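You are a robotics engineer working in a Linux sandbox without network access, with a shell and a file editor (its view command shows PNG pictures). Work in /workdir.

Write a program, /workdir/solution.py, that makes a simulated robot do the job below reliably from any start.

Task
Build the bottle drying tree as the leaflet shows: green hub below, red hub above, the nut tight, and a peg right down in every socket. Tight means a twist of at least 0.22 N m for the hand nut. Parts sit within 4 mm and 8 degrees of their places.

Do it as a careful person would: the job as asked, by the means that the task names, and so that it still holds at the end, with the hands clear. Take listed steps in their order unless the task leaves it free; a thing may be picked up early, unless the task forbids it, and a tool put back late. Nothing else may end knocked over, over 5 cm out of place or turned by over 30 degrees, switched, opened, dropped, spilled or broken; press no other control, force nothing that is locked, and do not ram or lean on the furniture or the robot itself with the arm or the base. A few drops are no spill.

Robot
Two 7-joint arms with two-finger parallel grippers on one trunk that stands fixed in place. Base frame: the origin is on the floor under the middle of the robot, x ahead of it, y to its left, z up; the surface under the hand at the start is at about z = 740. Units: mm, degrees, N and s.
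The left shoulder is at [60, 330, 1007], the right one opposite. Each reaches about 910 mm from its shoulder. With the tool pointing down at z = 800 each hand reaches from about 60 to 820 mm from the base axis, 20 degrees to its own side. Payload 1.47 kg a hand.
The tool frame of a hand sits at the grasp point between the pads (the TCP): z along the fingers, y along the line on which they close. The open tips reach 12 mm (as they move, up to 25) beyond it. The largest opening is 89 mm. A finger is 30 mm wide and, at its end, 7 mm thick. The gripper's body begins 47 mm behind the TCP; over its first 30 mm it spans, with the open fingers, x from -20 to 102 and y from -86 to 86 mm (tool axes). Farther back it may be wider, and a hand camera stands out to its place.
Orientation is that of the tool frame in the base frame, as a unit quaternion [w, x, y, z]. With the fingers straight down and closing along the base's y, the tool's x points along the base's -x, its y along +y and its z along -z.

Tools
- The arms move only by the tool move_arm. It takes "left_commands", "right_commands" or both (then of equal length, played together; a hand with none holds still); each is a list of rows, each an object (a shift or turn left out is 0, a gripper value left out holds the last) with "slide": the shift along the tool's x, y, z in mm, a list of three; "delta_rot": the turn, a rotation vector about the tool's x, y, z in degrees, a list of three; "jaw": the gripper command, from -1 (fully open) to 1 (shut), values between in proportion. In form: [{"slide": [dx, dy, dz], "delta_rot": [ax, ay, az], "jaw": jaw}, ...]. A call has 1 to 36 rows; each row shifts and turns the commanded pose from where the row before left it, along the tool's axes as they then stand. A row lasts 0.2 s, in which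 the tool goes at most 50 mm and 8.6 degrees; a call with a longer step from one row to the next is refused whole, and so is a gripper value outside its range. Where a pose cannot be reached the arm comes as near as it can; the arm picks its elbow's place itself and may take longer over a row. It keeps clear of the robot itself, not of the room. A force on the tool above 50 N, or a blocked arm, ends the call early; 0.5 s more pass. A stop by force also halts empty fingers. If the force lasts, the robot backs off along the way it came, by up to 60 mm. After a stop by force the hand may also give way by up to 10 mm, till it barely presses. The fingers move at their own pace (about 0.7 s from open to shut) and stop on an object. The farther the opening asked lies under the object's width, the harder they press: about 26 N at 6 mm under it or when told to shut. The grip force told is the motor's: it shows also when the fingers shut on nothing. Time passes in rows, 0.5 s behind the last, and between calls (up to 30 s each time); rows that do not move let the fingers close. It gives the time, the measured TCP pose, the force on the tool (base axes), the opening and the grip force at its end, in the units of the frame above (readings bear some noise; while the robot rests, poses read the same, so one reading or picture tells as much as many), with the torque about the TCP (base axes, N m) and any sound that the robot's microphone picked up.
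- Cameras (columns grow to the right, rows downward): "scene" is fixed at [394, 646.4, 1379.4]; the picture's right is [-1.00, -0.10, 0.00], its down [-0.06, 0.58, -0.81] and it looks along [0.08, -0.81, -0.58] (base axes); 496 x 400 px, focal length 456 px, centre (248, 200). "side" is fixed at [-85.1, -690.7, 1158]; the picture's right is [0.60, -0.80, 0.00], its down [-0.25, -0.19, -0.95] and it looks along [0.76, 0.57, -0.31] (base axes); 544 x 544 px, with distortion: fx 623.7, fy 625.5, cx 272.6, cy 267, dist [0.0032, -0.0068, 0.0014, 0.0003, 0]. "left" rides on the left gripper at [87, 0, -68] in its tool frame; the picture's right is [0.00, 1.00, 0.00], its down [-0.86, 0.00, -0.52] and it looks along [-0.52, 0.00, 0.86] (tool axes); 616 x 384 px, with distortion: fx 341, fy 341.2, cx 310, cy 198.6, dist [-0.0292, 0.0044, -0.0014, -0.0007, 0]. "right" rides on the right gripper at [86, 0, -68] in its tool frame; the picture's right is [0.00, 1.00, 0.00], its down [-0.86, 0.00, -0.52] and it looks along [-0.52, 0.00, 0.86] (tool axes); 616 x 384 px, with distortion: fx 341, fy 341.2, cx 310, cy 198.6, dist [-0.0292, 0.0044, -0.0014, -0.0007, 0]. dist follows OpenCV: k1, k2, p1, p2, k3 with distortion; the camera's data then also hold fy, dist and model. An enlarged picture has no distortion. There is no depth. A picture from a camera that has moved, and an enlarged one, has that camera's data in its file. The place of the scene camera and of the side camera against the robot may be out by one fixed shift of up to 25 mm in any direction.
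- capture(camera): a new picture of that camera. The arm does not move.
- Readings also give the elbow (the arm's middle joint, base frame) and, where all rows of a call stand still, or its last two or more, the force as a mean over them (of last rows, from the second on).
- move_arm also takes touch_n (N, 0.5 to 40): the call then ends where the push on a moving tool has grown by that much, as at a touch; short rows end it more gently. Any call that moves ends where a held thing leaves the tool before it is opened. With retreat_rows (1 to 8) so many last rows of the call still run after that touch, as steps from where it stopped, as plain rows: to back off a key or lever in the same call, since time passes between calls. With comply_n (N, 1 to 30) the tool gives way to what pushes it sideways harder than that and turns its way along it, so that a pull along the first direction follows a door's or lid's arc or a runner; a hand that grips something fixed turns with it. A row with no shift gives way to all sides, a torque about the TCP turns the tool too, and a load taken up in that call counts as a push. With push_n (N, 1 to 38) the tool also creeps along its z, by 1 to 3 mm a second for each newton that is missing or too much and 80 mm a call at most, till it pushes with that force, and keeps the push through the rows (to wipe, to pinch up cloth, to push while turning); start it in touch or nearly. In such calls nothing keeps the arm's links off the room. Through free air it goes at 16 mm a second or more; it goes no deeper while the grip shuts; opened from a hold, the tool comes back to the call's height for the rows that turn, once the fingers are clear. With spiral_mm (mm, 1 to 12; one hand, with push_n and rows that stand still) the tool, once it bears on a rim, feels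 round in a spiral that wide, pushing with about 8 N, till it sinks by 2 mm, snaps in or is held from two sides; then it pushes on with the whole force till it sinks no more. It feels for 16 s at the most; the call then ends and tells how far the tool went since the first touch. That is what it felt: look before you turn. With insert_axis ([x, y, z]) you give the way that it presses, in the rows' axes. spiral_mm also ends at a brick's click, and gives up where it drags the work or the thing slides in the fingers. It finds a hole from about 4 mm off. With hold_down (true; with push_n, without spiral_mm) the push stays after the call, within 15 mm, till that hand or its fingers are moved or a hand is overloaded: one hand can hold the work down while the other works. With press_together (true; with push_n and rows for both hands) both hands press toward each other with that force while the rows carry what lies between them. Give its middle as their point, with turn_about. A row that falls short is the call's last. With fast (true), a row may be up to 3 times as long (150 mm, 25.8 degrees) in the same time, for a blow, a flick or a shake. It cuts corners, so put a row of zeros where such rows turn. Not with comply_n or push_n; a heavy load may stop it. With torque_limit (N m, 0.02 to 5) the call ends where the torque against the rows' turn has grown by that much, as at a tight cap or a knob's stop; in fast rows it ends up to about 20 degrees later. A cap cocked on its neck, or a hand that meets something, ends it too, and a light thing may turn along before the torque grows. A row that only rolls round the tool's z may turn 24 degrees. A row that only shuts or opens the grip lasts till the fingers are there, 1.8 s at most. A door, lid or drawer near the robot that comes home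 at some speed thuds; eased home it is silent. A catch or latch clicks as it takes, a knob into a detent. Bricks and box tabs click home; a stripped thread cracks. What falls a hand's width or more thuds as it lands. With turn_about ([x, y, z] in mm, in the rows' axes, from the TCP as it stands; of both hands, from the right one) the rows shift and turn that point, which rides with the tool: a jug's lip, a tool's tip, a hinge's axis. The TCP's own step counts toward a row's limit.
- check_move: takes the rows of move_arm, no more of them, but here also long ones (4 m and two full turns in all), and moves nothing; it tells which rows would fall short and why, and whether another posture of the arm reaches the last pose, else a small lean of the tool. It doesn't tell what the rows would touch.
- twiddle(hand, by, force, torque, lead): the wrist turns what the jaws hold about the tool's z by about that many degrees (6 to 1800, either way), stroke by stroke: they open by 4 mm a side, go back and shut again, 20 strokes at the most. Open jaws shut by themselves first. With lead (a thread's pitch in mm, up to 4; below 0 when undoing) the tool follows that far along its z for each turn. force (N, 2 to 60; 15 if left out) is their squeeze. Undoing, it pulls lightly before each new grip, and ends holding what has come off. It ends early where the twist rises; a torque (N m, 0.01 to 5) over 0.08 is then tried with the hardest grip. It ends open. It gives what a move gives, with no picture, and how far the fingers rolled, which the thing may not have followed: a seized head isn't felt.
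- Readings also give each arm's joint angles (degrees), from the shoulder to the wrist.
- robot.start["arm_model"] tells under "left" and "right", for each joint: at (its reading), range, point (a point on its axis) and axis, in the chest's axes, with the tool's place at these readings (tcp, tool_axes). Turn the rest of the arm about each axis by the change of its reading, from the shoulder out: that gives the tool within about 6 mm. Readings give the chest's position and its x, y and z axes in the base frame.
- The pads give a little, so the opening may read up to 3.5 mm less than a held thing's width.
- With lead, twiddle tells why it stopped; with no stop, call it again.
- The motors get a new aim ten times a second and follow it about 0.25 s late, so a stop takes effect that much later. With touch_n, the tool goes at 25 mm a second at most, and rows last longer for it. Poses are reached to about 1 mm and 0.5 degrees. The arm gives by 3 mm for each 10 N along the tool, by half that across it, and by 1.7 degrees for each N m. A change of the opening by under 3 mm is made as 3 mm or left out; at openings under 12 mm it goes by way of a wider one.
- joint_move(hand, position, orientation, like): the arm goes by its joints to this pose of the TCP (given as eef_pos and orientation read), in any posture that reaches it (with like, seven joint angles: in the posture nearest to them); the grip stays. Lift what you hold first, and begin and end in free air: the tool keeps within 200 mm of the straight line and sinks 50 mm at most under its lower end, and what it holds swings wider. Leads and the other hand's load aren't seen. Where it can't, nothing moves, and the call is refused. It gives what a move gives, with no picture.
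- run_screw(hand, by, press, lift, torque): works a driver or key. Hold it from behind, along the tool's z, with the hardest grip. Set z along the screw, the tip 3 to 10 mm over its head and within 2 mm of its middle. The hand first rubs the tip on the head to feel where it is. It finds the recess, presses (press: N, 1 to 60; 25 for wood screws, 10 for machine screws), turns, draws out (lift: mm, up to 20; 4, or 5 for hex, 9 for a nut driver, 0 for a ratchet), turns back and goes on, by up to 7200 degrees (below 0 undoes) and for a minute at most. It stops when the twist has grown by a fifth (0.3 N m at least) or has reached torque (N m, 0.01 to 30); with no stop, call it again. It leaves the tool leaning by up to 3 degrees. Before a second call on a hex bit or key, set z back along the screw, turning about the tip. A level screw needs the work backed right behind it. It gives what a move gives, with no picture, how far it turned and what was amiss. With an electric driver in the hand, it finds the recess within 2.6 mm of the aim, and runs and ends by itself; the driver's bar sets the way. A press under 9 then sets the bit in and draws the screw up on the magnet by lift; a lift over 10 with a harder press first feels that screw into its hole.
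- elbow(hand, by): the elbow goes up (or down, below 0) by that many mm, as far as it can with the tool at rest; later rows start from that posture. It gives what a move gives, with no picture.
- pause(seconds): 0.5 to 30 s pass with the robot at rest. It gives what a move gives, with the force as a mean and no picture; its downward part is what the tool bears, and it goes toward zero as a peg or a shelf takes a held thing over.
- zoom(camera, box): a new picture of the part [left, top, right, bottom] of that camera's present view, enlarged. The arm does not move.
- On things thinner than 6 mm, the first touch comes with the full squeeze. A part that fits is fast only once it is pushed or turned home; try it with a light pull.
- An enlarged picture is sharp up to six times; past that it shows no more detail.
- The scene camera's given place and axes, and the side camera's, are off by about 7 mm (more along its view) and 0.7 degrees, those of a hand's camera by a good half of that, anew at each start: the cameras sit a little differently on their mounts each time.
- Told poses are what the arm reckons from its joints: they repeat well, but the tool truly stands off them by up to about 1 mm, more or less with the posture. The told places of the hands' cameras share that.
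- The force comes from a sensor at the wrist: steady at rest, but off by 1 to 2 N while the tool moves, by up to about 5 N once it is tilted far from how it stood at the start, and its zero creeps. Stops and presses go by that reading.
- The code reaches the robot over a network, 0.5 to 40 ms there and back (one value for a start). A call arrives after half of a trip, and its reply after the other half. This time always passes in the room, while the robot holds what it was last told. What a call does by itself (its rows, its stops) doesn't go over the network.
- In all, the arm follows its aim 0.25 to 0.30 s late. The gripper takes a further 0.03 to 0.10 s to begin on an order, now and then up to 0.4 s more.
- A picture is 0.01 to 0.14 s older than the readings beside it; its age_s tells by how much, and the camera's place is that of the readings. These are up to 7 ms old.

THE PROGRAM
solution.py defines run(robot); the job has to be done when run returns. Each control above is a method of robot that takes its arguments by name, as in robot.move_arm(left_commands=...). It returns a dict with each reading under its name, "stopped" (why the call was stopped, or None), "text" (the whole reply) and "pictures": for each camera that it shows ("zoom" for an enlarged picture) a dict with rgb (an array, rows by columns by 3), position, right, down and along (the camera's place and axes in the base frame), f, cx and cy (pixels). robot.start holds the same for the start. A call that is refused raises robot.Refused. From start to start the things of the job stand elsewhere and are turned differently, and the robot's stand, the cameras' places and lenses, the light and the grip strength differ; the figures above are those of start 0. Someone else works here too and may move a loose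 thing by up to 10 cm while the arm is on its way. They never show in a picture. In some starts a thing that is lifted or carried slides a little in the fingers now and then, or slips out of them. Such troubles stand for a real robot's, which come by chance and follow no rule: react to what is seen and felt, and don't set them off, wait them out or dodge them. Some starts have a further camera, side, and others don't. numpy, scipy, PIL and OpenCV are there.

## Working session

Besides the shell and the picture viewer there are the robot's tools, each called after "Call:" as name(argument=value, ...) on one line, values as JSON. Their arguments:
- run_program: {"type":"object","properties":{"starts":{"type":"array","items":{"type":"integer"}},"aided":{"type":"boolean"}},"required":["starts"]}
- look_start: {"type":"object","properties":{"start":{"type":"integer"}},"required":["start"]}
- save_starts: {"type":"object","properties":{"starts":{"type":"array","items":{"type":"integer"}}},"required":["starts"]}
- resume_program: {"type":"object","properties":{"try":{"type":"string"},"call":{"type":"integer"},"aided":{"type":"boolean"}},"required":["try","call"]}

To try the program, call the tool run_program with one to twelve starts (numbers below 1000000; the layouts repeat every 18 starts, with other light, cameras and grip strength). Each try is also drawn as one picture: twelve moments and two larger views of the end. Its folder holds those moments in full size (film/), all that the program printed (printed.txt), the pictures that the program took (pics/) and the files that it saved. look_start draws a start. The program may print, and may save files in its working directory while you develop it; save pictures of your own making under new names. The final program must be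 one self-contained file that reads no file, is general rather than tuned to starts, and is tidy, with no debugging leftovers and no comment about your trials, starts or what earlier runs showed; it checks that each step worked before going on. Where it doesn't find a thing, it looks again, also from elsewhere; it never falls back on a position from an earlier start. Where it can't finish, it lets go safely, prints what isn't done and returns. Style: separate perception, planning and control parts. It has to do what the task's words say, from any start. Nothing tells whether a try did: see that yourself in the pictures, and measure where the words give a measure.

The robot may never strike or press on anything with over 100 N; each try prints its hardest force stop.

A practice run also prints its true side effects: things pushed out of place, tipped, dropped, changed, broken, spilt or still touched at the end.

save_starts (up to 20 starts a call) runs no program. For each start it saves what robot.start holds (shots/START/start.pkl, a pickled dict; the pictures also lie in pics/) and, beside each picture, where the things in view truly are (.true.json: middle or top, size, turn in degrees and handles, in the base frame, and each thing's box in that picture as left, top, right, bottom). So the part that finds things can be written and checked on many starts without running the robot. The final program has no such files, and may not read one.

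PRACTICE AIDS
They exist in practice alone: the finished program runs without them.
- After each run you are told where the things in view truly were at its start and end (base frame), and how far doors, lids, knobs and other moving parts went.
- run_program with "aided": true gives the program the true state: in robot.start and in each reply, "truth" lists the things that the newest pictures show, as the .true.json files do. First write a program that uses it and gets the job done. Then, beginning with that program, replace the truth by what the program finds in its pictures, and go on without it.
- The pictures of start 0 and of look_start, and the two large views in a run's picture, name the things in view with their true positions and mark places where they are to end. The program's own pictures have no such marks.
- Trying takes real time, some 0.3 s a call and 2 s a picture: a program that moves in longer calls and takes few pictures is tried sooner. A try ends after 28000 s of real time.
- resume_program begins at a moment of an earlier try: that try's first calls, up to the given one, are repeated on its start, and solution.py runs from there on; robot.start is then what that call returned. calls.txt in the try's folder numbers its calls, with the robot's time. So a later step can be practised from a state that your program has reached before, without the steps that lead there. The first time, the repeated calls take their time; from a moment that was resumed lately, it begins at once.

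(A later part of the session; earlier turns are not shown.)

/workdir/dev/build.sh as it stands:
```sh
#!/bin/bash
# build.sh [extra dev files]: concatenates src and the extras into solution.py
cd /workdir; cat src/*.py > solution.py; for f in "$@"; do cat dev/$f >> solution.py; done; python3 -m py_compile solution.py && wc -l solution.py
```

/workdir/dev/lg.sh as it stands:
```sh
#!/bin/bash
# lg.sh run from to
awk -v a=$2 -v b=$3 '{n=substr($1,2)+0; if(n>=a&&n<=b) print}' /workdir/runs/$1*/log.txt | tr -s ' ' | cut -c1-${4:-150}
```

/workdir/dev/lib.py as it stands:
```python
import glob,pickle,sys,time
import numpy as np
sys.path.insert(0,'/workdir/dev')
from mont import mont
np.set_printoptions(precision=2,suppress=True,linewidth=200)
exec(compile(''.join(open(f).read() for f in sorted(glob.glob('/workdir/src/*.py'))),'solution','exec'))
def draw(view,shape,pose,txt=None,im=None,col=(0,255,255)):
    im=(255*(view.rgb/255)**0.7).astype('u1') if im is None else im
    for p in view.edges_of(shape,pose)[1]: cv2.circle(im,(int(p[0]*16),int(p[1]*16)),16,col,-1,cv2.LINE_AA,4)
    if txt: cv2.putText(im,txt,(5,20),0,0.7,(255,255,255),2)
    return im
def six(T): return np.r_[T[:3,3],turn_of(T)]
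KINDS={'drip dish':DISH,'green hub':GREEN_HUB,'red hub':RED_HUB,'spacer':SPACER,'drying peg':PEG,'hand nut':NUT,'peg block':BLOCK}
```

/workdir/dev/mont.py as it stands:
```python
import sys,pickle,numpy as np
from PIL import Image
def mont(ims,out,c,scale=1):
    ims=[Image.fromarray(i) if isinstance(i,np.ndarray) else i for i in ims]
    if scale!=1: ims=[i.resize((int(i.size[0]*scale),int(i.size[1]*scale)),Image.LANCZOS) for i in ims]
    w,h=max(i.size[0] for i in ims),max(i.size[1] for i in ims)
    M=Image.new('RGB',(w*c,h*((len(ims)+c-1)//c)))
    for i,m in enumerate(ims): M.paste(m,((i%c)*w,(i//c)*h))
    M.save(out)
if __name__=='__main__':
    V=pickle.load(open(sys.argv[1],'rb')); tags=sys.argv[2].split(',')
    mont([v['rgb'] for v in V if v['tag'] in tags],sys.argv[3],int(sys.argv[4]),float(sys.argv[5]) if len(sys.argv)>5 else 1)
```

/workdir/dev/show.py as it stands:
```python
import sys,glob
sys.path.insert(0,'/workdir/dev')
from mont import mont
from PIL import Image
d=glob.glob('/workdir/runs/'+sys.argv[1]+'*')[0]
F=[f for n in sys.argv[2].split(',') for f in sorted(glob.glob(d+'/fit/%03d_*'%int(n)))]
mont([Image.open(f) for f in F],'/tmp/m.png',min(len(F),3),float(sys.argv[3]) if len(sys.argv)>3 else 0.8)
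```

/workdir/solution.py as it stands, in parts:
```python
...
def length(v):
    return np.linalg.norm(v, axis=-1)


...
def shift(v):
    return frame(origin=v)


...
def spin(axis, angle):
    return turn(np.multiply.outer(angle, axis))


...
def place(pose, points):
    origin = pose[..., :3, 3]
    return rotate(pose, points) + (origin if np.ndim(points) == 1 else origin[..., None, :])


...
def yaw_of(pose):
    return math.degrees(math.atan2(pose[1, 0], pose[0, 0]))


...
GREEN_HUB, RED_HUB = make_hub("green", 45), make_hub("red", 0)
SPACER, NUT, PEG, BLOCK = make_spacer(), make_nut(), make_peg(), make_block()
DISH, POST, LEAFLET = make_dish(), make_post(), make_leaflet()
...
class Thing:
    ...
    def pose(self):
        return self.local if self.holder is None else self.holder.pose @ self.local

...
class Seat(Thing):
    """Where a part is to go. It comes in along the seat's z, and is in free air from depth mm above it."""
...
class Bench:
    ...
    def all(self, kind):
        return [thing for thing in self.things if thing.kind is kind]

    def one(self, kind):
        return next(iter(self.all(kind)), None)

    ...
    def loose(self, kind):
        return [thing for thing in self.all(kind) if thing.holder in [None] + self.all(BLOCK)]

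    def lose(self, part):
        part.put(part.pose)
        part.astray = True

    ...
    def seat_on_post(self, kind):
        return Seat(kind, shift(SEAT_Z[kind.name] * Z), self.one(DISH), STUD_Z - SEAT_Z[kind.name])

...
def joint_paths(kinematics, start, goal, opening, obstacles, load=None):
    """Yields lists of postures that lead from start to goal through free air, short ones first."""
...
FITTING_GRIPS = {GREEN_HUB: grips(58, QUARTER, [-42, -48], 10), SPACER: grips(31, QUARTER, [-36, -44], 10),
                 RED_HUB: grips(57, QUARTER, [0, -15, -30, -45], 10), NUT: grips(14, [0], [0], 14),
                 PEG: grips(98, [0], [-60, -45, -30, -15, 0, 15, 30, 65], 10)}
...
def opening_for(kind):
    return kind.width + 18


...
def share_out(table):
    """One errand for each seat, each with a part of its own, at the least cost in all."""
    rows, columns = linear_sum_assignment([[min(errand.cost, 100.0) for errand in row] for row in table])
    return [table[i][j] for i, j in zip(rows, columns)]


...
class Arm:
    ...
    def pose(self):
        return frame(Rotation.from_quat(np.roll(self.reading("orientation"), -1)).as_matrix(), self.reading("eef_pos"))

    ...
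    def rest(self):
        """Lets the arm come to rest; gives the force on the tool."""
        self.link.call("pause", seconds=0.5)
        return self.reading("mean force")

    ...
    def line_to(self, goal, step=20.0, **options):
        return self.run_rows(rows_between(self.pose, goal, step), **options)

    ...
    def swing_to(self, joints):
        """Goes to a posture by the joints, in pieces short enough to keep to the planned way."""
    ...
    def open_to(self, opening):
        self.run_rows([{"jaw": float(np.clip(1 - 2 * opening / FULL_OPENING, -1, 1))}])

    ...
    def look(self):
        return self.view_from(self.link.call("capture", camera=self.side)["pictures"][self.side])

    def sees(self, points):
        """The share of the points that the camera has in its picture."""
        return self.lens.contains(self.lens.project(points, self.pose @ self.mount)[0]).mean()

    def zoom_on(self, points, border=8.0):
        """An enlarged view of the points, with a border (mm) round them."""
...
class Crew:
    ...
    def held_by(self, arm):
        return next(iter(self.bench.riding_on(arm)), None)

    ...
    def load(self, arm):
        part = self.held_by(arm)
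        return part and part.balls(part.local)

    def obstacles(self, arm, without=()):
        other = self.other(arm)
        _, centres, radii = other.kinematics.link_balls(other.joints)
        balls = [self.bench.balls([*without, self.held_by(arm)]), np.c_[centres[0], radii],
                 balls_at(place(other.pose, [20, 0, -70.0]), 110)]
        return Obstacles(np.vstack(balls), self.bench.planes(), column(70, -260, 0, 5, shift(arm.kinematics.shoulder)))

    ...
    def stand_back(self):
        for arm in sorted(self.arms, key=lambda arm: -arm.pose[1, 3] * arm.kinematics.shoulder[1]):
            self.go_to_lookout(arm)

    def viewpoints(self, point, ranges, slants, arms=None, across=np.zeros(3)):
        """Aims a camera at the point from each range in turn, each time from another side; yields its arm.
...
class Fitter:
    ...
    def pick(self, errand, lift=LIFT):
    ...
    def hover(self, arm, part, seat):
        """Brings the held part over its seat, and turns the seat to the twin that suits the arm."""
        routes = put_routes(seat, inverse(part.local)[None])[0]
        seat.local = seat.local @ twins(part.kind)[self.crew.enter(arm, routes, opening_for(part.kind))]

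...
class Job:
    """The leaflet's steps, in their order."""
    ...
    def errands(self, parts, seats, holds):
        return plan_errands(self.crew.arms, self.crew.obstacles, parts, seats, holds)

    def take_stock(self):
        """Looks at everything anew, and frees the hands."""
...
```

```bash
cd /workdir && ls runs runs/015_start24* | head -60; dev/lg.sh 015_start21 130 206
```

```text
runs:
002_start0
003_start0
004_start0
005_start0
006_start0
007_start12
007_start15
008_start10
008_start13
008_start14
008_start17
008_start2
008_start4
008_start5
008_start7
008_start8
008_start9
009_start0
010_start0
011_start0
012_start1
013_start1
014_start20
014_start25
014_start30
015_start20
015_start21
015_start22
015_start23
015_start24
015_start25
015_start26
015_start27
015_start30

runs/015_start24:
calls.txt
film
film.png
fit
fits.pkl
log.txt
pics
printed.txt
solution.py
zoom
[130] fit 33 green hub sup 0.91 at [438.71 205.32 739.84] yaw 41.4 op 88.7 d [ 1.4 0.53 -0.16 0.01 -0.01 0.2 ]
[131] fit 34 spacer sup 0.99 at [730.5 232.93 740.03] yaw 15.1 op 88.7 d [-9.82 7.75 0.03 0.01 -0. 0.02]
[132] fit 35 nut sup 0.95 at [ 666.12 -129.84 739.99] yaw -10.9 op 88.7 d [ 0.97 -4.4 -0.01 0. 0. -0.1 ]
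[134] fit 36 block sup 0.88 at [ 621.75 -337.9 739.97] yaw 80.7 op 88.7 d [-0.6 4.21 -0.03 -0.02 -0. 0.02]
[135] fit 37 red hub sup 0.93 at [ 531.1 -158.34 740.02] yaw -3.5 op 88.7 d [ 1.04 0.92 0.02 -0. 0. 0.02]
[135] > inspect_tree 
[139] fit 38 post sup 0.97 at [600.29 20.96 932.63] yaw -0.0 op 88.7 d [ 1.24 -1.01 0.13 -0. 0.02 -0.04]
[142] > pick errand(1.22 left green hub[439. 205. 740.] tilt -42)
[147] fit 39 green hub sup 0.96 at [438.65 205.64 740.56] yaw 41.5 op 49.9 d [ 0.17 0.28 0.56 -0. -0. 0.16]
[150] fit 40 green hub sup 0.97 at [438.97 205.35 740.64] yaw 41.6 op 49.9 d [ 0.05 -0.43 0.08 0.01 -0. 0.03]
[153] fit 41 green hub sup 0.96 at [439.01 205.35 740.56] yaw 41.6 op 49.9 d [ 0.03 -0.02 -0.08 0.01 -0. 0.01]
[155] > line_up left green hub[439. 205. 800.] green hub[600. 21. 774.] post[600. 21. 932.]
[157] fit 42 green hub sup 0.95 at [439.4 204.61 800.29] yaw 41.5 op 31.9 d [ 0.19 1.16 0.22 -0.28 0.06 -0.07]
[162] fit 43 green hub sup 0.96 at [600.27 20.99 964.85] yaw 179.9 op 31.9 d [-0.26 -0.12 0.1 0.04 -0.01 -0.15]
[168] fit 44 post sup 0.91 at [600.11 22.01 933.75] yaw -0.7 op 31.9 d [-0.13 1.06 1.25 0. -0. -0.69]
[171] fit 45 green hub sup 0.94 at [600.73 21.67 957.22] yaw 179.4 op 31.9 d [ 0.01 -0.22 -0.34 0. 0.02 -0.03]
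[175] > slide_on left green hub[600. 22. 951.] green hub[600. 22. 775.]
[185] feed to 146.5 -> 146.9 F [0.28 0.15 0.11] off [ -0.07 0.25 146.94 -0.33 0.08 -0.02]
[191] stop: move_arm stopped in row 7 (left hand): the held thing left the tool; the commanded pose is now the measured one
[193] stop: move_arm touch
[194] feed to 5.0 -> 41.7 F [-0.26 -0.11 0.96] off [-0.43 0.62 41.73 -0.43 0.24 -0.21]
[196] stop: move_arm touch
[197] feed to -6.0 -> 41.7 F [-0.13 0.09 1.02] off [-0.37 0.85 41.74 -0.33 0.19 -0.32]
[199] fit 46 green hub sup 0.42 at [603.11 37.26 811.16] yaw 158.5 op 11.9 d [ 0.28 4.73 -7.08 11.49 -0.07 -20.62]
[199] SETBACK the green hub does not show in the fingers as it was gripped
[200] > survey 
[202] stop: joint_move stopped (left hand): the held thing left the tool; the commanded pose is now the measured one
[202] SETBACK the left arm was stopped: stopped (left hand): the held thing left the tool; the commanded pose is now the measured one
[206] real time 287 {'pause': 58, 'capture': 6, 'joint_move': 118, 'zoom': 32, 'move_arm': 50} cpu 19.05594149 22:54:54
```

View /workdir/start0/pics/000_side.png

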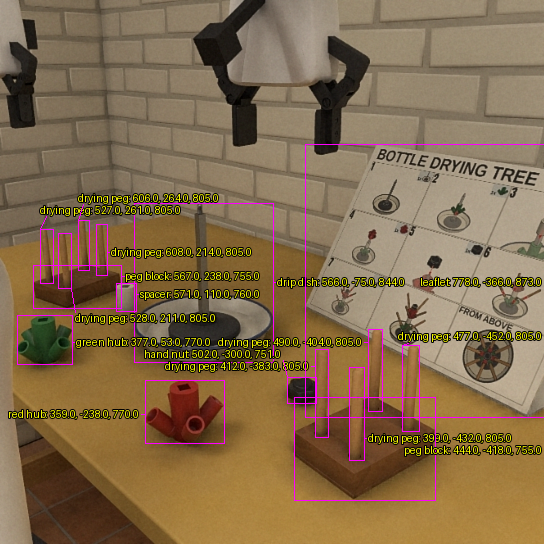

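```bash
cd /workdir && sed -n 183,206p runs/015_start21/calls.txt | cut -c1-250; cat runs/015_start21/printed.txt; grep -l "left the tool" runs/*/log.txt; grep -c "" runs/015*/log.txt; grep SETBACK runs/015*/log.txt runs/014*/log.txt | cut -c1-200
```

```text
183 245.0 s pause
184 246.4 s move_arm
185 247.4 s pause
186 248.4 s pause
187 250.6 s move_arm
188 251.6 s pause
189 253.8 s move_arm
190 254.8 s pause
191 256.6 s move_arm
192 257.6 s pause
193 258.7 s move_arm
194 259.7 s pause
195 260.7 s pause
196 262.0 s move_arm
197 263.0 s pause
198 264.0 s pause
199 264.0 s zoom
200 267.0 s pause
201 268.6 s joint_move
202 269.4 s joint_move
203 270.5 s pause
204 272.1 s joint_move
205 273.1 s pause
206 274.5 s move_arm
Setback with the green hub on the post: stopped in row 9 (left hand): the held thing left the tool; the commanded pose is now the measured one
Setback with the green hub on the post: the green hub does not show in the fingers as it was gripped
Setback with the green hub on the post: the left arm was stopped: stopped (left hand): the held thing left the tool; the commanded pose is now the measured one
Not done: the green hub on the post; the spacer on the post; the red hub on the post; the nut tight; peg 1 in the green hub; peg 2 in the green hub; peg 3 in the green hub; peg 4 in the green hub; peg 1 in the red hub; peg 2 in the red hub; peg 3 in the red hub; peg 4 in the red hub
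runs/015_start21/log.txt
runs/015_start20/log.txt:253
runs/015_start21/log.txt:74
runs/015_start22/log.txt:253
runs/015_start23/log.txt:129
runs/015_start24/log.txt:277
runs/015_start25/log.txt:214
runs/015_start26/log.txt:182
runs/015_start27/log.txt:228
runs/015_start30/log.txt:252
runs/015_start20/log.txt:[658] SETBACK the red hub is not where it was
runs/015_start20/log.txt:[704] SETBACK the peg stuck 26 mm over its place
runs/015_start20/log.txt:[751] SETBACK the peg stuck 26 mm over its place
runs/015_start20/log.txt:[785] SETBACK the peg stuck 21 mm over its place
runs/015_start21/log.txt:[120] SETBACK stopped in row 9 (left hand): the held thing left the tool; the commanded pose is now the measured one
runs/015_start21/log.txt:[199] SETBACK the green hub does not show in the fingers as it was gripped
runs/015_start21/log.txt:[202] SETBACK the left arm was stopped: stopped (left hand): the held thing left the tool; the commanded pose is now the measured one
runs/015_start22/log.txt:[795] SETBACK the peg stands 4 mm too high
runs/015_start22/log.txt:[834] SETBACK the peg stands 11 mm too high
runs/015_start22/log.txt:[873] SETBACK the peg stands 12 mm too high
runs/015_start23/log.txt:[353] SETBACK the nut did not go on the stud
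runs/015_start23/log.txt:[391] SETBACK there is no clear way for the right arm
runs/015_start23/log.txt:[430] SETBACK there is no clear way for the right arm
runs/015_start23/log.txt:[435] SETBACK there is no clear way for the right arm
runs/015_start24/log.txt:[480] SETBACK the peg stands 2 mm too high
runs/015_start24/log.txt:[633] SETBACK the peg stands 2 mm too high
runs/015_start24/log.txt:[838] SETBACK the peg stands 4 mm too high
runs/015_start25/log.txt:[545] SETBACK there is no clear way for the right arm
runs/015_start25/log.txt:[588] SETBACK the peg stuck 27 mm over its place
runs/015_start25/log.txt:[627] SETBACK the right hand stayed 3.1 off its aim (None)
runs/015_start25/log.txt:[659] SETBACK the peg stuck 27 mm over its place
runs/015_start26/log.txt:[372] SETBACK there is no clear way for the right arm
runs/015_start26/log.txt:[438] SETBACK there is no clear way for the right arm
runs/015_start26/log.txt:[505] SETBACK there is no clear way for the right arm
runs/015_start27/log.txt:[696] SETBACK the peg stands 3 mm too high
runs/015_start27/log.txt:[724] SETBACK there is no clear way for the left arm
runs/015_start27/log.txt:[748] SETBACK there is no clear way for the left arm
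runs/015_start30/log.txt:[807] SETBACK the peg stands 2 mm too high
runs/014_start20/log.txt:[376] SETBACK the nut does not show in the fingers as it was gripped
runs/014_start20/log.txt:[482] SETBACK the nut did not go on the stud
runs/014_start20/log.txt:[530] SETBACK stopped in row 3 (left hand): the force on the tool changed by as much as was asked; the commanded pose now lies on the row's line, as far along as the tool got
runs/014_start25/log.txt:[394] SETBACK the nut gives way at 0.14 N m
runs/014_start25/log.txt:[445] SETBACK the nut is not where it was
runs/014_start25/log.txt:[482] SETBACK there is no clear way for the left arm
runs/014_start30/log.txt:[38] SETBACK there is no clear way for the left arm
runs/014_start30/log.txt:[100] SETBACK the views of the green hub disagree by 3.0 mm
runs/014_start30/log.txt:[130] SETBACK there is no clear way for the left arm
```

```bash
cd /workdir && grep -n "height_in\|press_home\|SETBACK" runs/015_start22/log.txt | tail -20; n=$(grep "stands 4" runs/015_start22/log.txt | head -1 | sed 's/\[\([0-9]*\)\].*/\1/'); dev/lg.sh 015_start22 $((n-50)) $((n+2)) 200
```

```text
154:[517] < height_in -0.13
167:[570] > height_in  peg[637.  90. 788.] peg[637.  90. 788.]
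169:[574] < height_in -0.83
182:[625] > height_in  peg[637.  63. 788.] peg[637.  63. 788.]
184:[629] < height_in 0.36
197:[682] > height_in  peg[670.  77. 888.] peg[670.  77. 888.]
199:[685] < height_in 1.26
212:[737] > height_in  peg[632.  77. 888.] peg[632.  77. 888.]
214:[741] < height_in 0.87
227:[791] > height_in  peg[651.  58. 888.] peg[651.  58. 888.]
229:[795] < height_in 4.12
230:[795] SETBACK the peg stands 4 mm too high
237:[822] > press_home  peg[652.  55. 891.] peg[652.  58. 888.]
238:[829] > height_in  peg[652.  55. 891.] peg[652.  58. 888.]
240:[834] < height_in 11.41
241:[834] SETBACK the peg stands 11 mm too high
248:[861] > press_home  peg[652.  50. 896.] peg[652.  58. 888.]
249:[868] > height_in  peg[652.  50. 896.] peg[652.  58. 888.]
251:[873] < height_in 11.61
252:[873] SETBACK the peg stands 12 mm too high
[745] > pick errand(0.95 right peg[ 628. -304. 745.] tilt 15)
[750] fit 113 peg sup 0.89 at [ 626.81 -304.14 745.02] yaw -75.4 op 28.7 d [-0.42 -1.27 0.02 0.16 0.2 -0. ]
[753] fit 114 peg sup 0.88 at [ 626.81 -304.31 745.05] yaw -75.4 op 28.7 d [ 0.16 -0.04 0.03 -0.1 -0.11 -0. ]
[756] fit 115 peg sup 0.84 at [ 626.71 -304.36 745.09] yaw -75.4 op 28.7 d [ 0.02 -0.11 0.04 -0. -0.04 -0. ]
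[758] > line_up right peg[ 627. -305. 806.] peg[652. 58. 888.] red hub[652. 77. 873.]
[760] fit 116 peg sup 0.85 at [ 626.69 -305.15 807.14] yaw -75.4 op 11.2 d [ 0.15 0.73 1.45 -0.11 0.09 -0. ]
[764] fit 117 peg sup 0.88 at [652.71 26.66 921.08] yaw -40.7 op 11.2 d [ 0.31 0.43 0.2 -0.02 -0.01 -0. ]
[770] fit 118 red hub sup 0.93 at [651.07 77.37 873.74] yaw -88.9 op 11.2 d [-0.13 -0.66 0.31 -0.01 0. -0.04]
[773] fit 119 peg sup 0.90 at [652.19 34.39 915.69] yaw -40.4 op 11.2 d [-0.21 -0.2 -0.2 -0.12 0.07 -0. ]
[777] > plug_in right peg[652. 38. 910.] peg[651. 58. 888.]
[781] feed to 23.0 -> 23.5 F [ 0.06 0.35 -0.14] off [-0.11 0.73 23.5 0.25 -0.03 -0.17]
[788] feed to -7.0 -> -0.4 F [-2.43 -4.64 14.61] off [ 1.02 0.83 -0.39 -0.28 -0.13 0.29]
[791] > height_in peg[651. 58. 888.] peg[651. 58. 888.]
[795] fit 120 peg sup 0.89 at [651.62 55.22 891.28] yaw -40.5 op 28.7 d [ 0.04 0.13 4.12 -0.86 -0.04 0. ]
[795] < height_in 4.12
[795] SETBACK the peg stands 4 mm too high
[795] > survey 
```

```bash
cd /workdir && dev/lg.sh 015_start22 818 880 200 | grep -v "block\|dish"; dev/lg.sh 015_start21 100 130 200; python dev/show.py 015_start22 120,125,130 0.9
```

```text
[819] fit 124 red hub sup 0.97 at [651.55 77.14 873.58] yaw -88.8 op 88.5 d [ 0.04 0.01 -0.08 -0. 0. 0.15]
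[822] > press_home peg[652. 55. 891.] peg[652. 58. 888.]
[829] > height_in peg[652. 55. 891.] peg[652. 58. 888.]
[834] fit 125 peg sup 0.83 at [652.09 49.99 896.49] yaw -88.8 op 0.0 d [ 0.14 -0.06 11.41 -0.4 -0.21 -0. ]
[834] < height_in 11.41
[834] SETBACK the peg stands 11 mm too high
[834] > survey 
[854] > inspect_tree 
[858] fit 129 red hub sup 0.97 at [651.4 77.1 873.56] yaw -88.7 op 88.5 d [-0.08 -0. -0.1 -0. 0.01 0.06]
[861] > press_home peg[652. 50. 896.] peg[652. 58. 888.]
[868] > height_in peg[652. 50. 896.] peg[652. 58. 888.]
[873] fit 130 peg sup 0.86 at [651.98 49.83 896.65] yaw -88.8 op 0.0 d [ 0.12 -0.05 11.61 -0.39 -0.17 0. ]
[873] < height_in 11.61
[873] SETBACK the peg stands 12 mm too high
[878] real time 1538 {'pause': 304, 'capture': 9, 'joint_move': 333, 'zoom': 71, 'move_arm': 517, 'twiddle': 237} cpu 63.964619472 23:16:07
[100] fit 26 red hub sup 0.90 at [ 531.13 -158.34 740.02] yaw -3.5 op 88.7 d [ 0.75 0.25 0.02 0. -0. 0.1 ]
[100] > inspect_tree 
[104] fit 27 post sup 0.94 at [600.02 21.02 932.62] yaw 0.0 op 88.7 d [ 0.87 -0.48 0.12 -0. 0.01 0. ]
[107] > pick errand(1.22 left green hub[438. 209. 740.] tilt -42)
[112] fit 28 green hub sup 0.98 at [438.39 209.44 740.4 ] yaw 41.2 op 49.9 d [ 0.5 0.34 0.4 -0. -0. 0.15]
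[115] fit 29 green hub sup 0.97 at [438.44 209.24 740.8 ] yaw 41.2 op 49.9 d [-0.09 -0.18 0.4 0. -0. 0.04]
[118] fit 30 green hub sup 0.95 at [438.51 209.06 740.82] yaw 41.2 op 49.9 d [-0.07 -0.18 0.02 0. -0. -0.03]
[120] stop: move_arm stopped in row 9 (left hand): the held thing left the tool; the commanded pose is now the measured one
[120] SETBACK stopped in row 9 (left hand): the held thing left the tool; the commanded pose is now the measured one
[122] > survey 
[128] fit 31 dish sup 0.82 at [599.05 21.97 739.88] yaw 0.0 op 88.7 d [13.05 -6.03 -0.12 0.04 0.02 0. ]
[129] fit 32 block sup 0.98 at [521.79 327.63 740.05] yaw 77.4 op 88.7 d [ 1.11 2.51 0.05 -0.01 -0. 0.01]
[130] fit 33 green hub sup 0.91 at [438.71 205.32 739.84] yaw 41.4 op 88.7 d [ 1.4 0.53 -0.16 0.01 -0.01 0.2 ]
```

View /tmp/m.png

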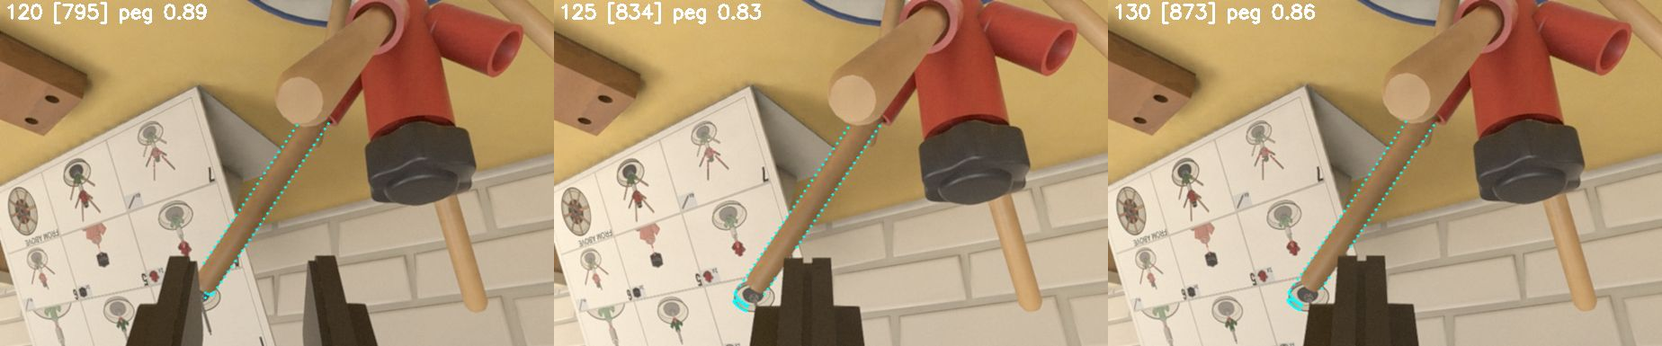

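```bash
cd /workdir && for s in 20 22 24 25 26 27 30; do echo "-- $s"; grep -E "twiddle|moment|try_twist" runs/015_start$s/log.txt | tr -s ' ' | cut -c1-110; done
```

```text
-- 20
[383] twiddle 1170.0 7 [619.5, 52.5, 966.6]
[384] twiddle 900.0 6 [619.1, 52.6, 964.7]
[385] stop: twiddle the twist at the wrist rose to the torque asked for
[385] twiddle 96.0 3 [618.0, 52.6, 965.1]
[386] > try_twist left 0.27
[388] moment [0.26, 0.4, 0.17] 36.0
[389] moment [0.06, 0.23, 0.24] 36.0
[390] moment [0.04, -0.3, 0.18] 35.7
[391] moment [-0.27, -0.29, 0.15] 35.7
[392] moment [-0.22, -0.31, 0.17] 36.0
[393] moment [0.4, 0.3, 0.34] 36.0
[393] < try_twist 0.33
[791] real time 1408 {'pause': 287, 'capture': 8, 'joint_move': 261, 'zoom': 73, 'move_arm': 476, 'twiddle': 2
-- 22
[393] twiddle 1160.0 7 [652.5, 76.6, 963.9]
[394] twiddle 890.0 6 [651.8, 77.5, 959.7]
[395] stop: twiddle the twist at the wrist rose to the torque asked for
[395] twiddle 124.0 3 [651.3, 78.0, 959.3]
[396] > try_twist left 0.27
[398] moment [0.06, -0.47, 0.0] 35.7
[399] moment [0.21, -0.19, 0.4] 35.7
[399] < try_twist 0.46
[878] real time 1538 {'pause': 304, 'capture': 9, 'joint_move': 333, 'zoom': 71, 'move_arm': 517, 'twiddle': 2
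-- 24
[355] twiddle 1150.0 7 [578.7, 156.7, 966.0]
[356] twiddle 930.0 6 [579.1, 157.4, 964.2]
[357] stop: twiddle the twist at the wrist rose to the torque asked for
[357] twiddle 85.0 3 [578.9, 156.9, 964.3]
[358] > try_twist left 0.27
[360] moment [-0.17, -0.26, 0.19] 35.9
[360] < try_twist 0.28
[936] real time 1683 {'pause': 324, 'capture': 12, 'joint_move': 364, 'zoom': 87, 'move_arm': 577, 'twiddle': 
-- 25
[343] twiddle 940.0 6 [380.6, 20.6, 966.5]
[344] twiddle 900.0 6 [380.3, 20.8, 963.9]
[345] stop: twiddle the twist at the wrist rose to the torque asked for
[345] twiddle 323.0 4 [380.8, 20.2, 963.0]
[346] > try_twist right 0.27
[348] moment [0.33, -0.23, 0.12] 36.0
[349] moment [-0.38, 0.21, 0.31] 35.6
[349] < try_twist 0.34
[665] real time 1263 {'pause': 242, 'capture': 8, 'joint_move': 223, 'zoom': 67, 'move_arm': 390, 'twiddle': 2
-- 26
[340] twiddle 1150.0 7 [439.8, 191.4, 965.8]
[341] twiddle 900.0 6 [440.0, 191.6, 962.9]
[342] stop: twiddle the twist at the wrist rose to the torque asked for
[342] twiddle 123.0 3 [439.7, 190.7, 962.7]
[343] > try_twist left 0.27
[345] moment [-0.09, 0.16, 0.23] 36.0
[345] < try_twist 0.43
[540] real time 977 {'pause': 189, 'capture': 8, 'joint_move': 177, 'zoom': 64, 'move_arm': 262, 'twiddle': 22
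-- 27
[400] twiddle 1210.0 7 [639.6, 79.3, 967.2]
[401] twiddle 900.0 6 [639.9, 79.3, 964.5]
[402] stop: twiddle the twist at the wrist rose to the torque asked for
[402] twiddle 41.0 2 [638.9, 79.9, 964.7]
[403] > try_twist left 0.27
[405] moment [-0.05, 0.03, 0.24] 36.9
[406] moment [0.26, -0.17, 0.2] 36.9
[407] moment [0.16, -0.12, 0.22] 36.9
[408] moment [0.17, -0.14, 0.25] 36.9
[409] moment [-0.07, 0.08, 0.39] 36.9
[410] moment [-0.19, 0.19, 0.44] 36.9
[411] moment [-0.17, 0.25, 0.48] 36.9
[412] moment [-0.06, 0.16, 0.65] 36.9
[412] < try_twist 0.37
[749] real time 1276 {'pause': 248, 'capture': 9, 'joint_move': 261, 'zoom': 64, 'move_arm': 431, 'twiddle': 2
-- 30
[348] twiddle 1200.0 7 [515.0, -73.8, 965.5]
[349] twiddle 890.0 6 [515.0, -74.3, 963.6]
[350] stop: twiddle the twist at the wrist rose to the torque asked for
[350] twiddle 84.0 3 [515.4, -74.4, 963.5]
[351] > try_twist right 0.27
[353] moment [-0.06, -0.17, -0.06] 36.0
[354] moment [-0.03, 0.07, 0.53] 36.0
[354] < try_twist 0.76
[841] real time 1561 {'pause': 311, 'capture': 7, 'joint_move': 282, 'zoom': 79, 'move_arm': 560, 'twiddle': 2
```

```bash
cd /workdir && dev/lg.sh 015_start26 352 374 170; dev/lg.sh 015_start25 525 546 170; dev/lg.sh 015_start23 325 354 170; cat dev/layouts.py; ls dev; grep -h "pick errand" runs/015*/log.txt | grep peg | sed 's/.*tilt//' | sort | uniq -c
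```

```text
[356] > pick errand(1.04 right peg[ 593. -181. 745.] tilt 30)
[362] fit 61 peg sup 1.00 at [ 592.67 -181.44 745.02] yaw -86.9 op 28.9 d [ 0.11 -0.15 0.02 0.78 0.48 -0. ]
[365] fit 62 peg sup 0.90 at [ 591.54 -182.13 745.07] yaw -86.9 op 28.9 d [ 0.63 -1.17 0.07 -0.68 -0.34 -0. ]
[368] fit 63 peg sup 0.91 at [ 591.37 -182.11 745.13] yaw -86.9 op 28.9 d [-0.04 -0.17 0.06 -0.01 -0.06 -0. ]
[370] > line_up right peg[ 591. -182. 804.] peg[424. 203. 788.] green hub[440. 192. 774.]
[372] fit 64 peg sup 0.95 at [ 592.09 -182.8 806.04] yaw -86.9 op 11.2 d [-0.72 0.77 2.01 -0.26 -0.07 0. ]
[372] SETBACK there is no clear way for the right arm
[373] > survey 
[525] fit 83 peg sup 0.69 at [367.45 6.8 788.46] yaw 174.9 op 28.8 d [-0.14 0.12 0.36 -0.66 -0.76 -0. ]
[525] < height_in 0.36
[531] > pick errand(0.83 right peg[ 473. -449. 745.] tilt -15)
[535] fit 84 peg sup 0.82 at [ 472.48 -448.69 745.02] yaw -87.0 op 29.6 d [-0.5 -0.78 0.02 -0. -0.32 -0. ]
[538] fit 85 peg sup 0.82 at [ 472.35 -448.73 745.06] yaw -87.0 op 29.6 d [ 0.04 -0.13 0.04 -0.04 -0. -0. ]
[541] fit 86 peg sup 0.85 at [ 472.23 -448.82 745.1 ] yaw -87.0 op 29.6 d [ 0.08 -0.13 0.04 -0.07 -0.1 -0. ]
[543] > line_up right peg[ 472. -448. 804.] peg[368. 35. 788.] green hub[382. 20. 774.]
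[545] fit 87 peg sup 0.94 at [ 471.13 -450.82 808.73] yaw -87.1 op 11.2 d [0. 0.59 4.39 1.11 0.37 0. ]
[545] SETBACK there is no clear way for the right arm
[546] > survey 
[326] > line_up right nut[ 582. -334. 800.] nut[595. -83. 934.] red hub[595. -83. 874.]
[328] fit 55 nut sup 0.93 at [ 581.36 -333.54 799.77] yaw -0.5 op 37.2 d [ 0.4 0.18 0.15 -0.31 -0.1 0.38]
[333] fit 56 nut sup 0.88 at [594.93 -84.4 965.2 ] yaw 31.4 op 37.2 d [ 0.06 0.12 0.33 1.73 0.09 -0.07]
[339] fit 57 red hub sup 0.88 at [595.41 -82.71 874.05] yaw -58.5 op 37.2 d [ 0.1 0.08 0.03 0.01 -0. 0.03]
[342] fit 58 nut sup 0.88 at [594.95 -82.86 955.83] yaw 31.6 op 37.2 d [ 0.21 0.21 -0.18 0.09 -0.01 0.06]
[346] > screw_on right nut[595. -82. 950.] nut[595. -83. 934.]
[349] stop: move_arm touch
[351] stop: move_arm touch
[352] feed to 5.0 -> 12.8 F [-0.27 0.06 -0.04] off [ 0.49 -0.09 12.83 -0.02 -0.15 -0.41]
[353] SETBACK the nut did not go on the stud
[354] > survey 
from lib import *
import json,os
LEAF={2:(955,-107,-83),4:(883,-327,-83.5),8:(829,104,-90),9:(958,-253,-72),13:(886,-398,-101),14:(868,-75,-68),15:(927,-87,-89)}
def layout(s):
    T={}
    for f in glob.glob(f'/workdir/shots/{s}/pics/*.true.json'):
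        d=json.load(open(f)); d=d if isinstance(d,list) else d.get('things',d)
        for t in d: T[(t['name'],tuple(t['centre']))]=t
    if os.path.exists(f'/workdir/data/survey_{s}.pkl'):
        for d in pickle.load(open(f'/workdir/data/survey_{s}.pkl','rb')):
            for t in d['truth']: T[(t['name'],tuple(t['centre']))]=t
    things=[Thing(KINDS[n],upright(*c[:2],740,t['yaw'])) for (n,c),t in T.items() if n in KINDS and n not in('drying peg','peg block')]
    for side in(1,-1):
        P=[t for (n,c),t in T.items() if n=='drying peg' and c[1]*side>0]
        b=Thing(BLOCK,upright(*np.mean([t['centre'][:2] for t in P],0),740,P[0]['yaw'])); things.append(b)
        things+=[Thing(PEG,h,b) for h in BLOCK_HOLES]
    l=next(((*c[:2],t['yaw']) for (n,c),t in T.items() if n=='leaflet'),LEAF.get(s,(900,-300,-90)))
    things.append(Thing(LEAFLET,upright(l[0],l[1],740,l[2]+90)@shift([-96,0,0])))
    st=pickle.load(open(f'/workdir/shots/{s}/start.pkl','rb'))
    chest=frame(np.transpose(st['chest axes']),st['chest position'])
    return things,{a:Kinematics(st['arm_model'][a],chest) for a in('left','right')}
C0.pkl
base0.py
build.sh
dbg.py
e1.py
e2.py
e3.py
e4.py
e5.py
ed.py
layouts.py
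lg.sh
lib.py
meas.py
meas2.py
mont.py
once.py
rec.py
show.py
t1.py
t2.py
t3.py
t4.py
t5.py
t6.py
```

```bash
cd /workdir && cat dev/lib.py dev/t4.py; wc -l dev/t*.py; ls shots data | tr '\n' ' '
```

```text
import glob,pickle,sys,time
import numpy as np
sys.path.insert(0,'/workdir/dev')
from mont import mont
np.set_printoptions(precision=2,suppress=True,linewidth=200)
exec(compile(''.join(open(f).read() for f in sorted(glob.glob('/workdir/src/*.py'))),'solution','exec'))
def draw(view,shape,pose,txt=None,im=None,col=(0,255,255)):
    im=(255*(view.rgb/255)**0.7).astype('u1') if im is None else im
    for p in view.edges_of(shape,pose)[1]: cv2.circle(im,(int(p[0]*16),int(p[1]*16)),16,col,-1,cv2.LINE_AA,4)
    if txt: cv2.putText(im,txt,(5,20),0,0.7,(255,255,255),2)
    return im
def six(T): return np.r_[T[:3,3],turn_of(T)]
KINDS={'drip dish':DISH,'green hub':GREEN_HUB,'red hub':RED_HUB,'spacer':SPACER,'drying peg':PEG,'hand nut':NUT,'peg block':BLOCK}
from layouts import *
np.set_printoptions(precision=1)
for s in map(int,sys.argv[1:]):
    things,K=layout(s); T={t.kind:t for t in things}; dish=T[DISH]; t0=time.time()
    def obst(a,skip=()): return Obstacles(np.vstack([t.balls() for t in things if t not in skip]),[(Z,740)],column(70,-260,0,5,shift(K[a].shoulder)))
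    o='%2d'%s
    for k in(GREEN_HUB,SPACER,RED_HUB,NUT):
        seat=Seat(k,shift(SEAT_Z[k.name]*Z),dish,STUD_Z-SEAT_Z[k.name]); G=FITTING_GRIPS[k]; o+=' | '+k.name[:5]
        for a in K:
            c1=rate_routes(K[a],pick_routes(T[k],G),opening_for(k),obst(a))[0].min(1); c2=rate_routes(K[a],put_routes(seat,G),opening_for(k),obst(a,[T[k]]))[0].min(1)
            o+=' %s %.1f+%.1f'%(a[0],c1.min(),c2.min())
        T[k].put(seat.pose,dish)
    print(o,'t %.0f'%(time.time()-t0))
    G=FITTING_GRIPS[PEG]; pegs=[t for t in things if t.kind is PEG]
    pk=np.array([[rate_routes(K[a],pick_routes(p,G),29,obst(a))[0].min(1) for p in pegs] for a in K]); pt=[]
    for k in(GREEN_HUB,RED_HUB):
        seats=[Seat(PEG,m@shift(-27*Z),T[k],27) for m in k.mouths]; things+=seats
        pt+=[[rate_routes(K[a],put_routes(x,G),29,obst(a,[x]))[0].min(1) for a in K] for x in seats]
    pt=np.swapaxes(pt,0,1)
    C=(pk[:,:,None]+pt[:,None]).min((0,3))
    from scipy.optimize import linear_sum_assignment as lsa
    i,j=lsa(np.minimum(C,99).T)
    print('    pick',*pk.min(2),'\n    put ',*pt.min(2),'\n    total',C.T[i,j],'t %.0f'%(time.time()-t0),flush=True)
  17 dev/t1.py
  19 dev/t2.py
  24 dev/t3.py
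  23 dev/t4.py
  31 dev/t5.py
  20 dev/t6.py
 134 total
data: nutviews.pkl survey_10.pkl survey_12.pkl survey_13.pkl survey_14.pkl survey_15.pkl survey_17.pkl survey_2.pkl survey_4.pkl survey_5.pkl survey_7.pkl survey_8.pkl survey_9.pkl  shots: 0 1 10 11 12 13 14 15 16 17 2 3 4 5 6 7 8 9 
```

```bash
cd /workdir && cat > dev/e6.py <<'EOF'

def run(robot):
    job=Job(robot); job.take_stock(); crew,bench=job.crew,job.bench
    rng=np.random.default_rng(int(robot.start['left_eef_pos'][0]*10))
    out=dict(drops=[],views=[]); dropped=[]
    order=[[GREEN_HUB,NUT,PEG,PEG],[SPACER,RED_HUB,PEG,PEG],[NUT,SPACER,PEG,PEG]][rng.integers(3)]
    for kind in order:
        try:
            crew.stand_back()
            dish=bench.one(DISH)
            seat=bench.seat_on_post(kind) if kind is not PEG else Seat(PEG,spin(Z,rng.uniform(90,270)-yaw_of(dish.pose))@shift([19,0,rng.choice([60,150])])@spin(Y,42.),dish,27)
            e=share_out(job.errands([p for p in bench.loose(kind) if not p.astray],[seat],FITTING_GRIPS[kind]))[0]
            if not e.arm: continue
            job.fitter.pick(e); arm=e.arm
            arm.line_to(shift(60*Z)@arm.pose); j0=arm.joints
            job.fitter.hover(arm,e.part,seat)
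            u=rng.random()
            if u<0.35: arm.line_to(arm.pose@shift(28*Y))
            else:
                path=next(joint_paths(arm.kinematics,arm.joints,j0,arm.opening,crew.obstacles(arm),crew.load(arm)))
                arm.swing_to(arm.joints+(path[0]-arm.joints)*rng.uniform(0.2,0.9))
            arm.open_to(opening_for(kind)); bench.lose(e.part); dropped.append(e.part); arm.rest()
            out['drops'].append((kind.name,e.part.pose))
        except Setback as s:
            print('setback',s)
            for arm in filter(crew.held_by,crew.arms):
                p=crew.held_by(arm); arm.open_to(80); bench.lose(p); out['drops'].append((kind.name,p.pose))
    crew.stand_back()
    names={'green hub':GREEN_HUB,'red hub':RED_HUB,'spacer':SPACER,'drying peg':PEG,'hand nut':NUT}
    truth={}
    def keep(tag,v,arm,**k): out['views'].append(dict(tag=tag,rgb=v.rgb,f=v.f,centre=v.centre,pose=v.pose,tool=arm.pose,opening=arm.opening,**k))
    def note():
        for t in _TRUTH.get('now') or []:
            k=names.get(t['name']); c=np.array(t['centre'],float)
            if k and any(p.kind is k and p.astray for p in bench.things) and not any(not p.astray and length(place(p.pose,k.height/2*Z)-c)<12 for p in bench.all(k)):
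                key=next((q for q in truth if q[0]==k.name and length(np.array(q[1:])-c)<8),(k.name,*c)); truth[key]=t
    def box(c,r): return c+np.vstack([np.eye(3),-np.eye(3)])*r
    for arm in crew.arms: keep('lookout',arm.look(),arm); note()
    with suppress(Setback):
        for arm in crew.viewpoints(place(bench.one(DISH).pose,20*Z),3*[430],[5,25]):
            keep('wide',arm.look(),arm); note()
            for key in list(truth):
                c=np.array(key[1:])
                if arm.sees(box(c,30))>0.9: keep('far',arm.zoom_on(box(c,70 if key[0]=='peg' else 40),25),arm,key=key)
    for key in list(truth):
        c=np.array(key[1:])
        if c[2]<730: continue
        with suppress(Setback):
            for arm in crew.viewpoints(c,2*[260],[5,25,40]):
                keep('near',arm.zoom_on(box(c,70 if key[0]=='peg' else 40),15),arm,key=key)
    out['truth']=truth; out['things']=[(t.kind.name,t.pose,t.astray) for t in bench.things]; out['outline']=bench.outline
    pickle.dump(out,open('drops.pkl','wb'))
    crew.stand_back()
EOF
dev/build.sh dbg.py e6.py && python -c "import ast;ast.parse(open('solution.py').read())"
```

```text
1935 solution.py
```

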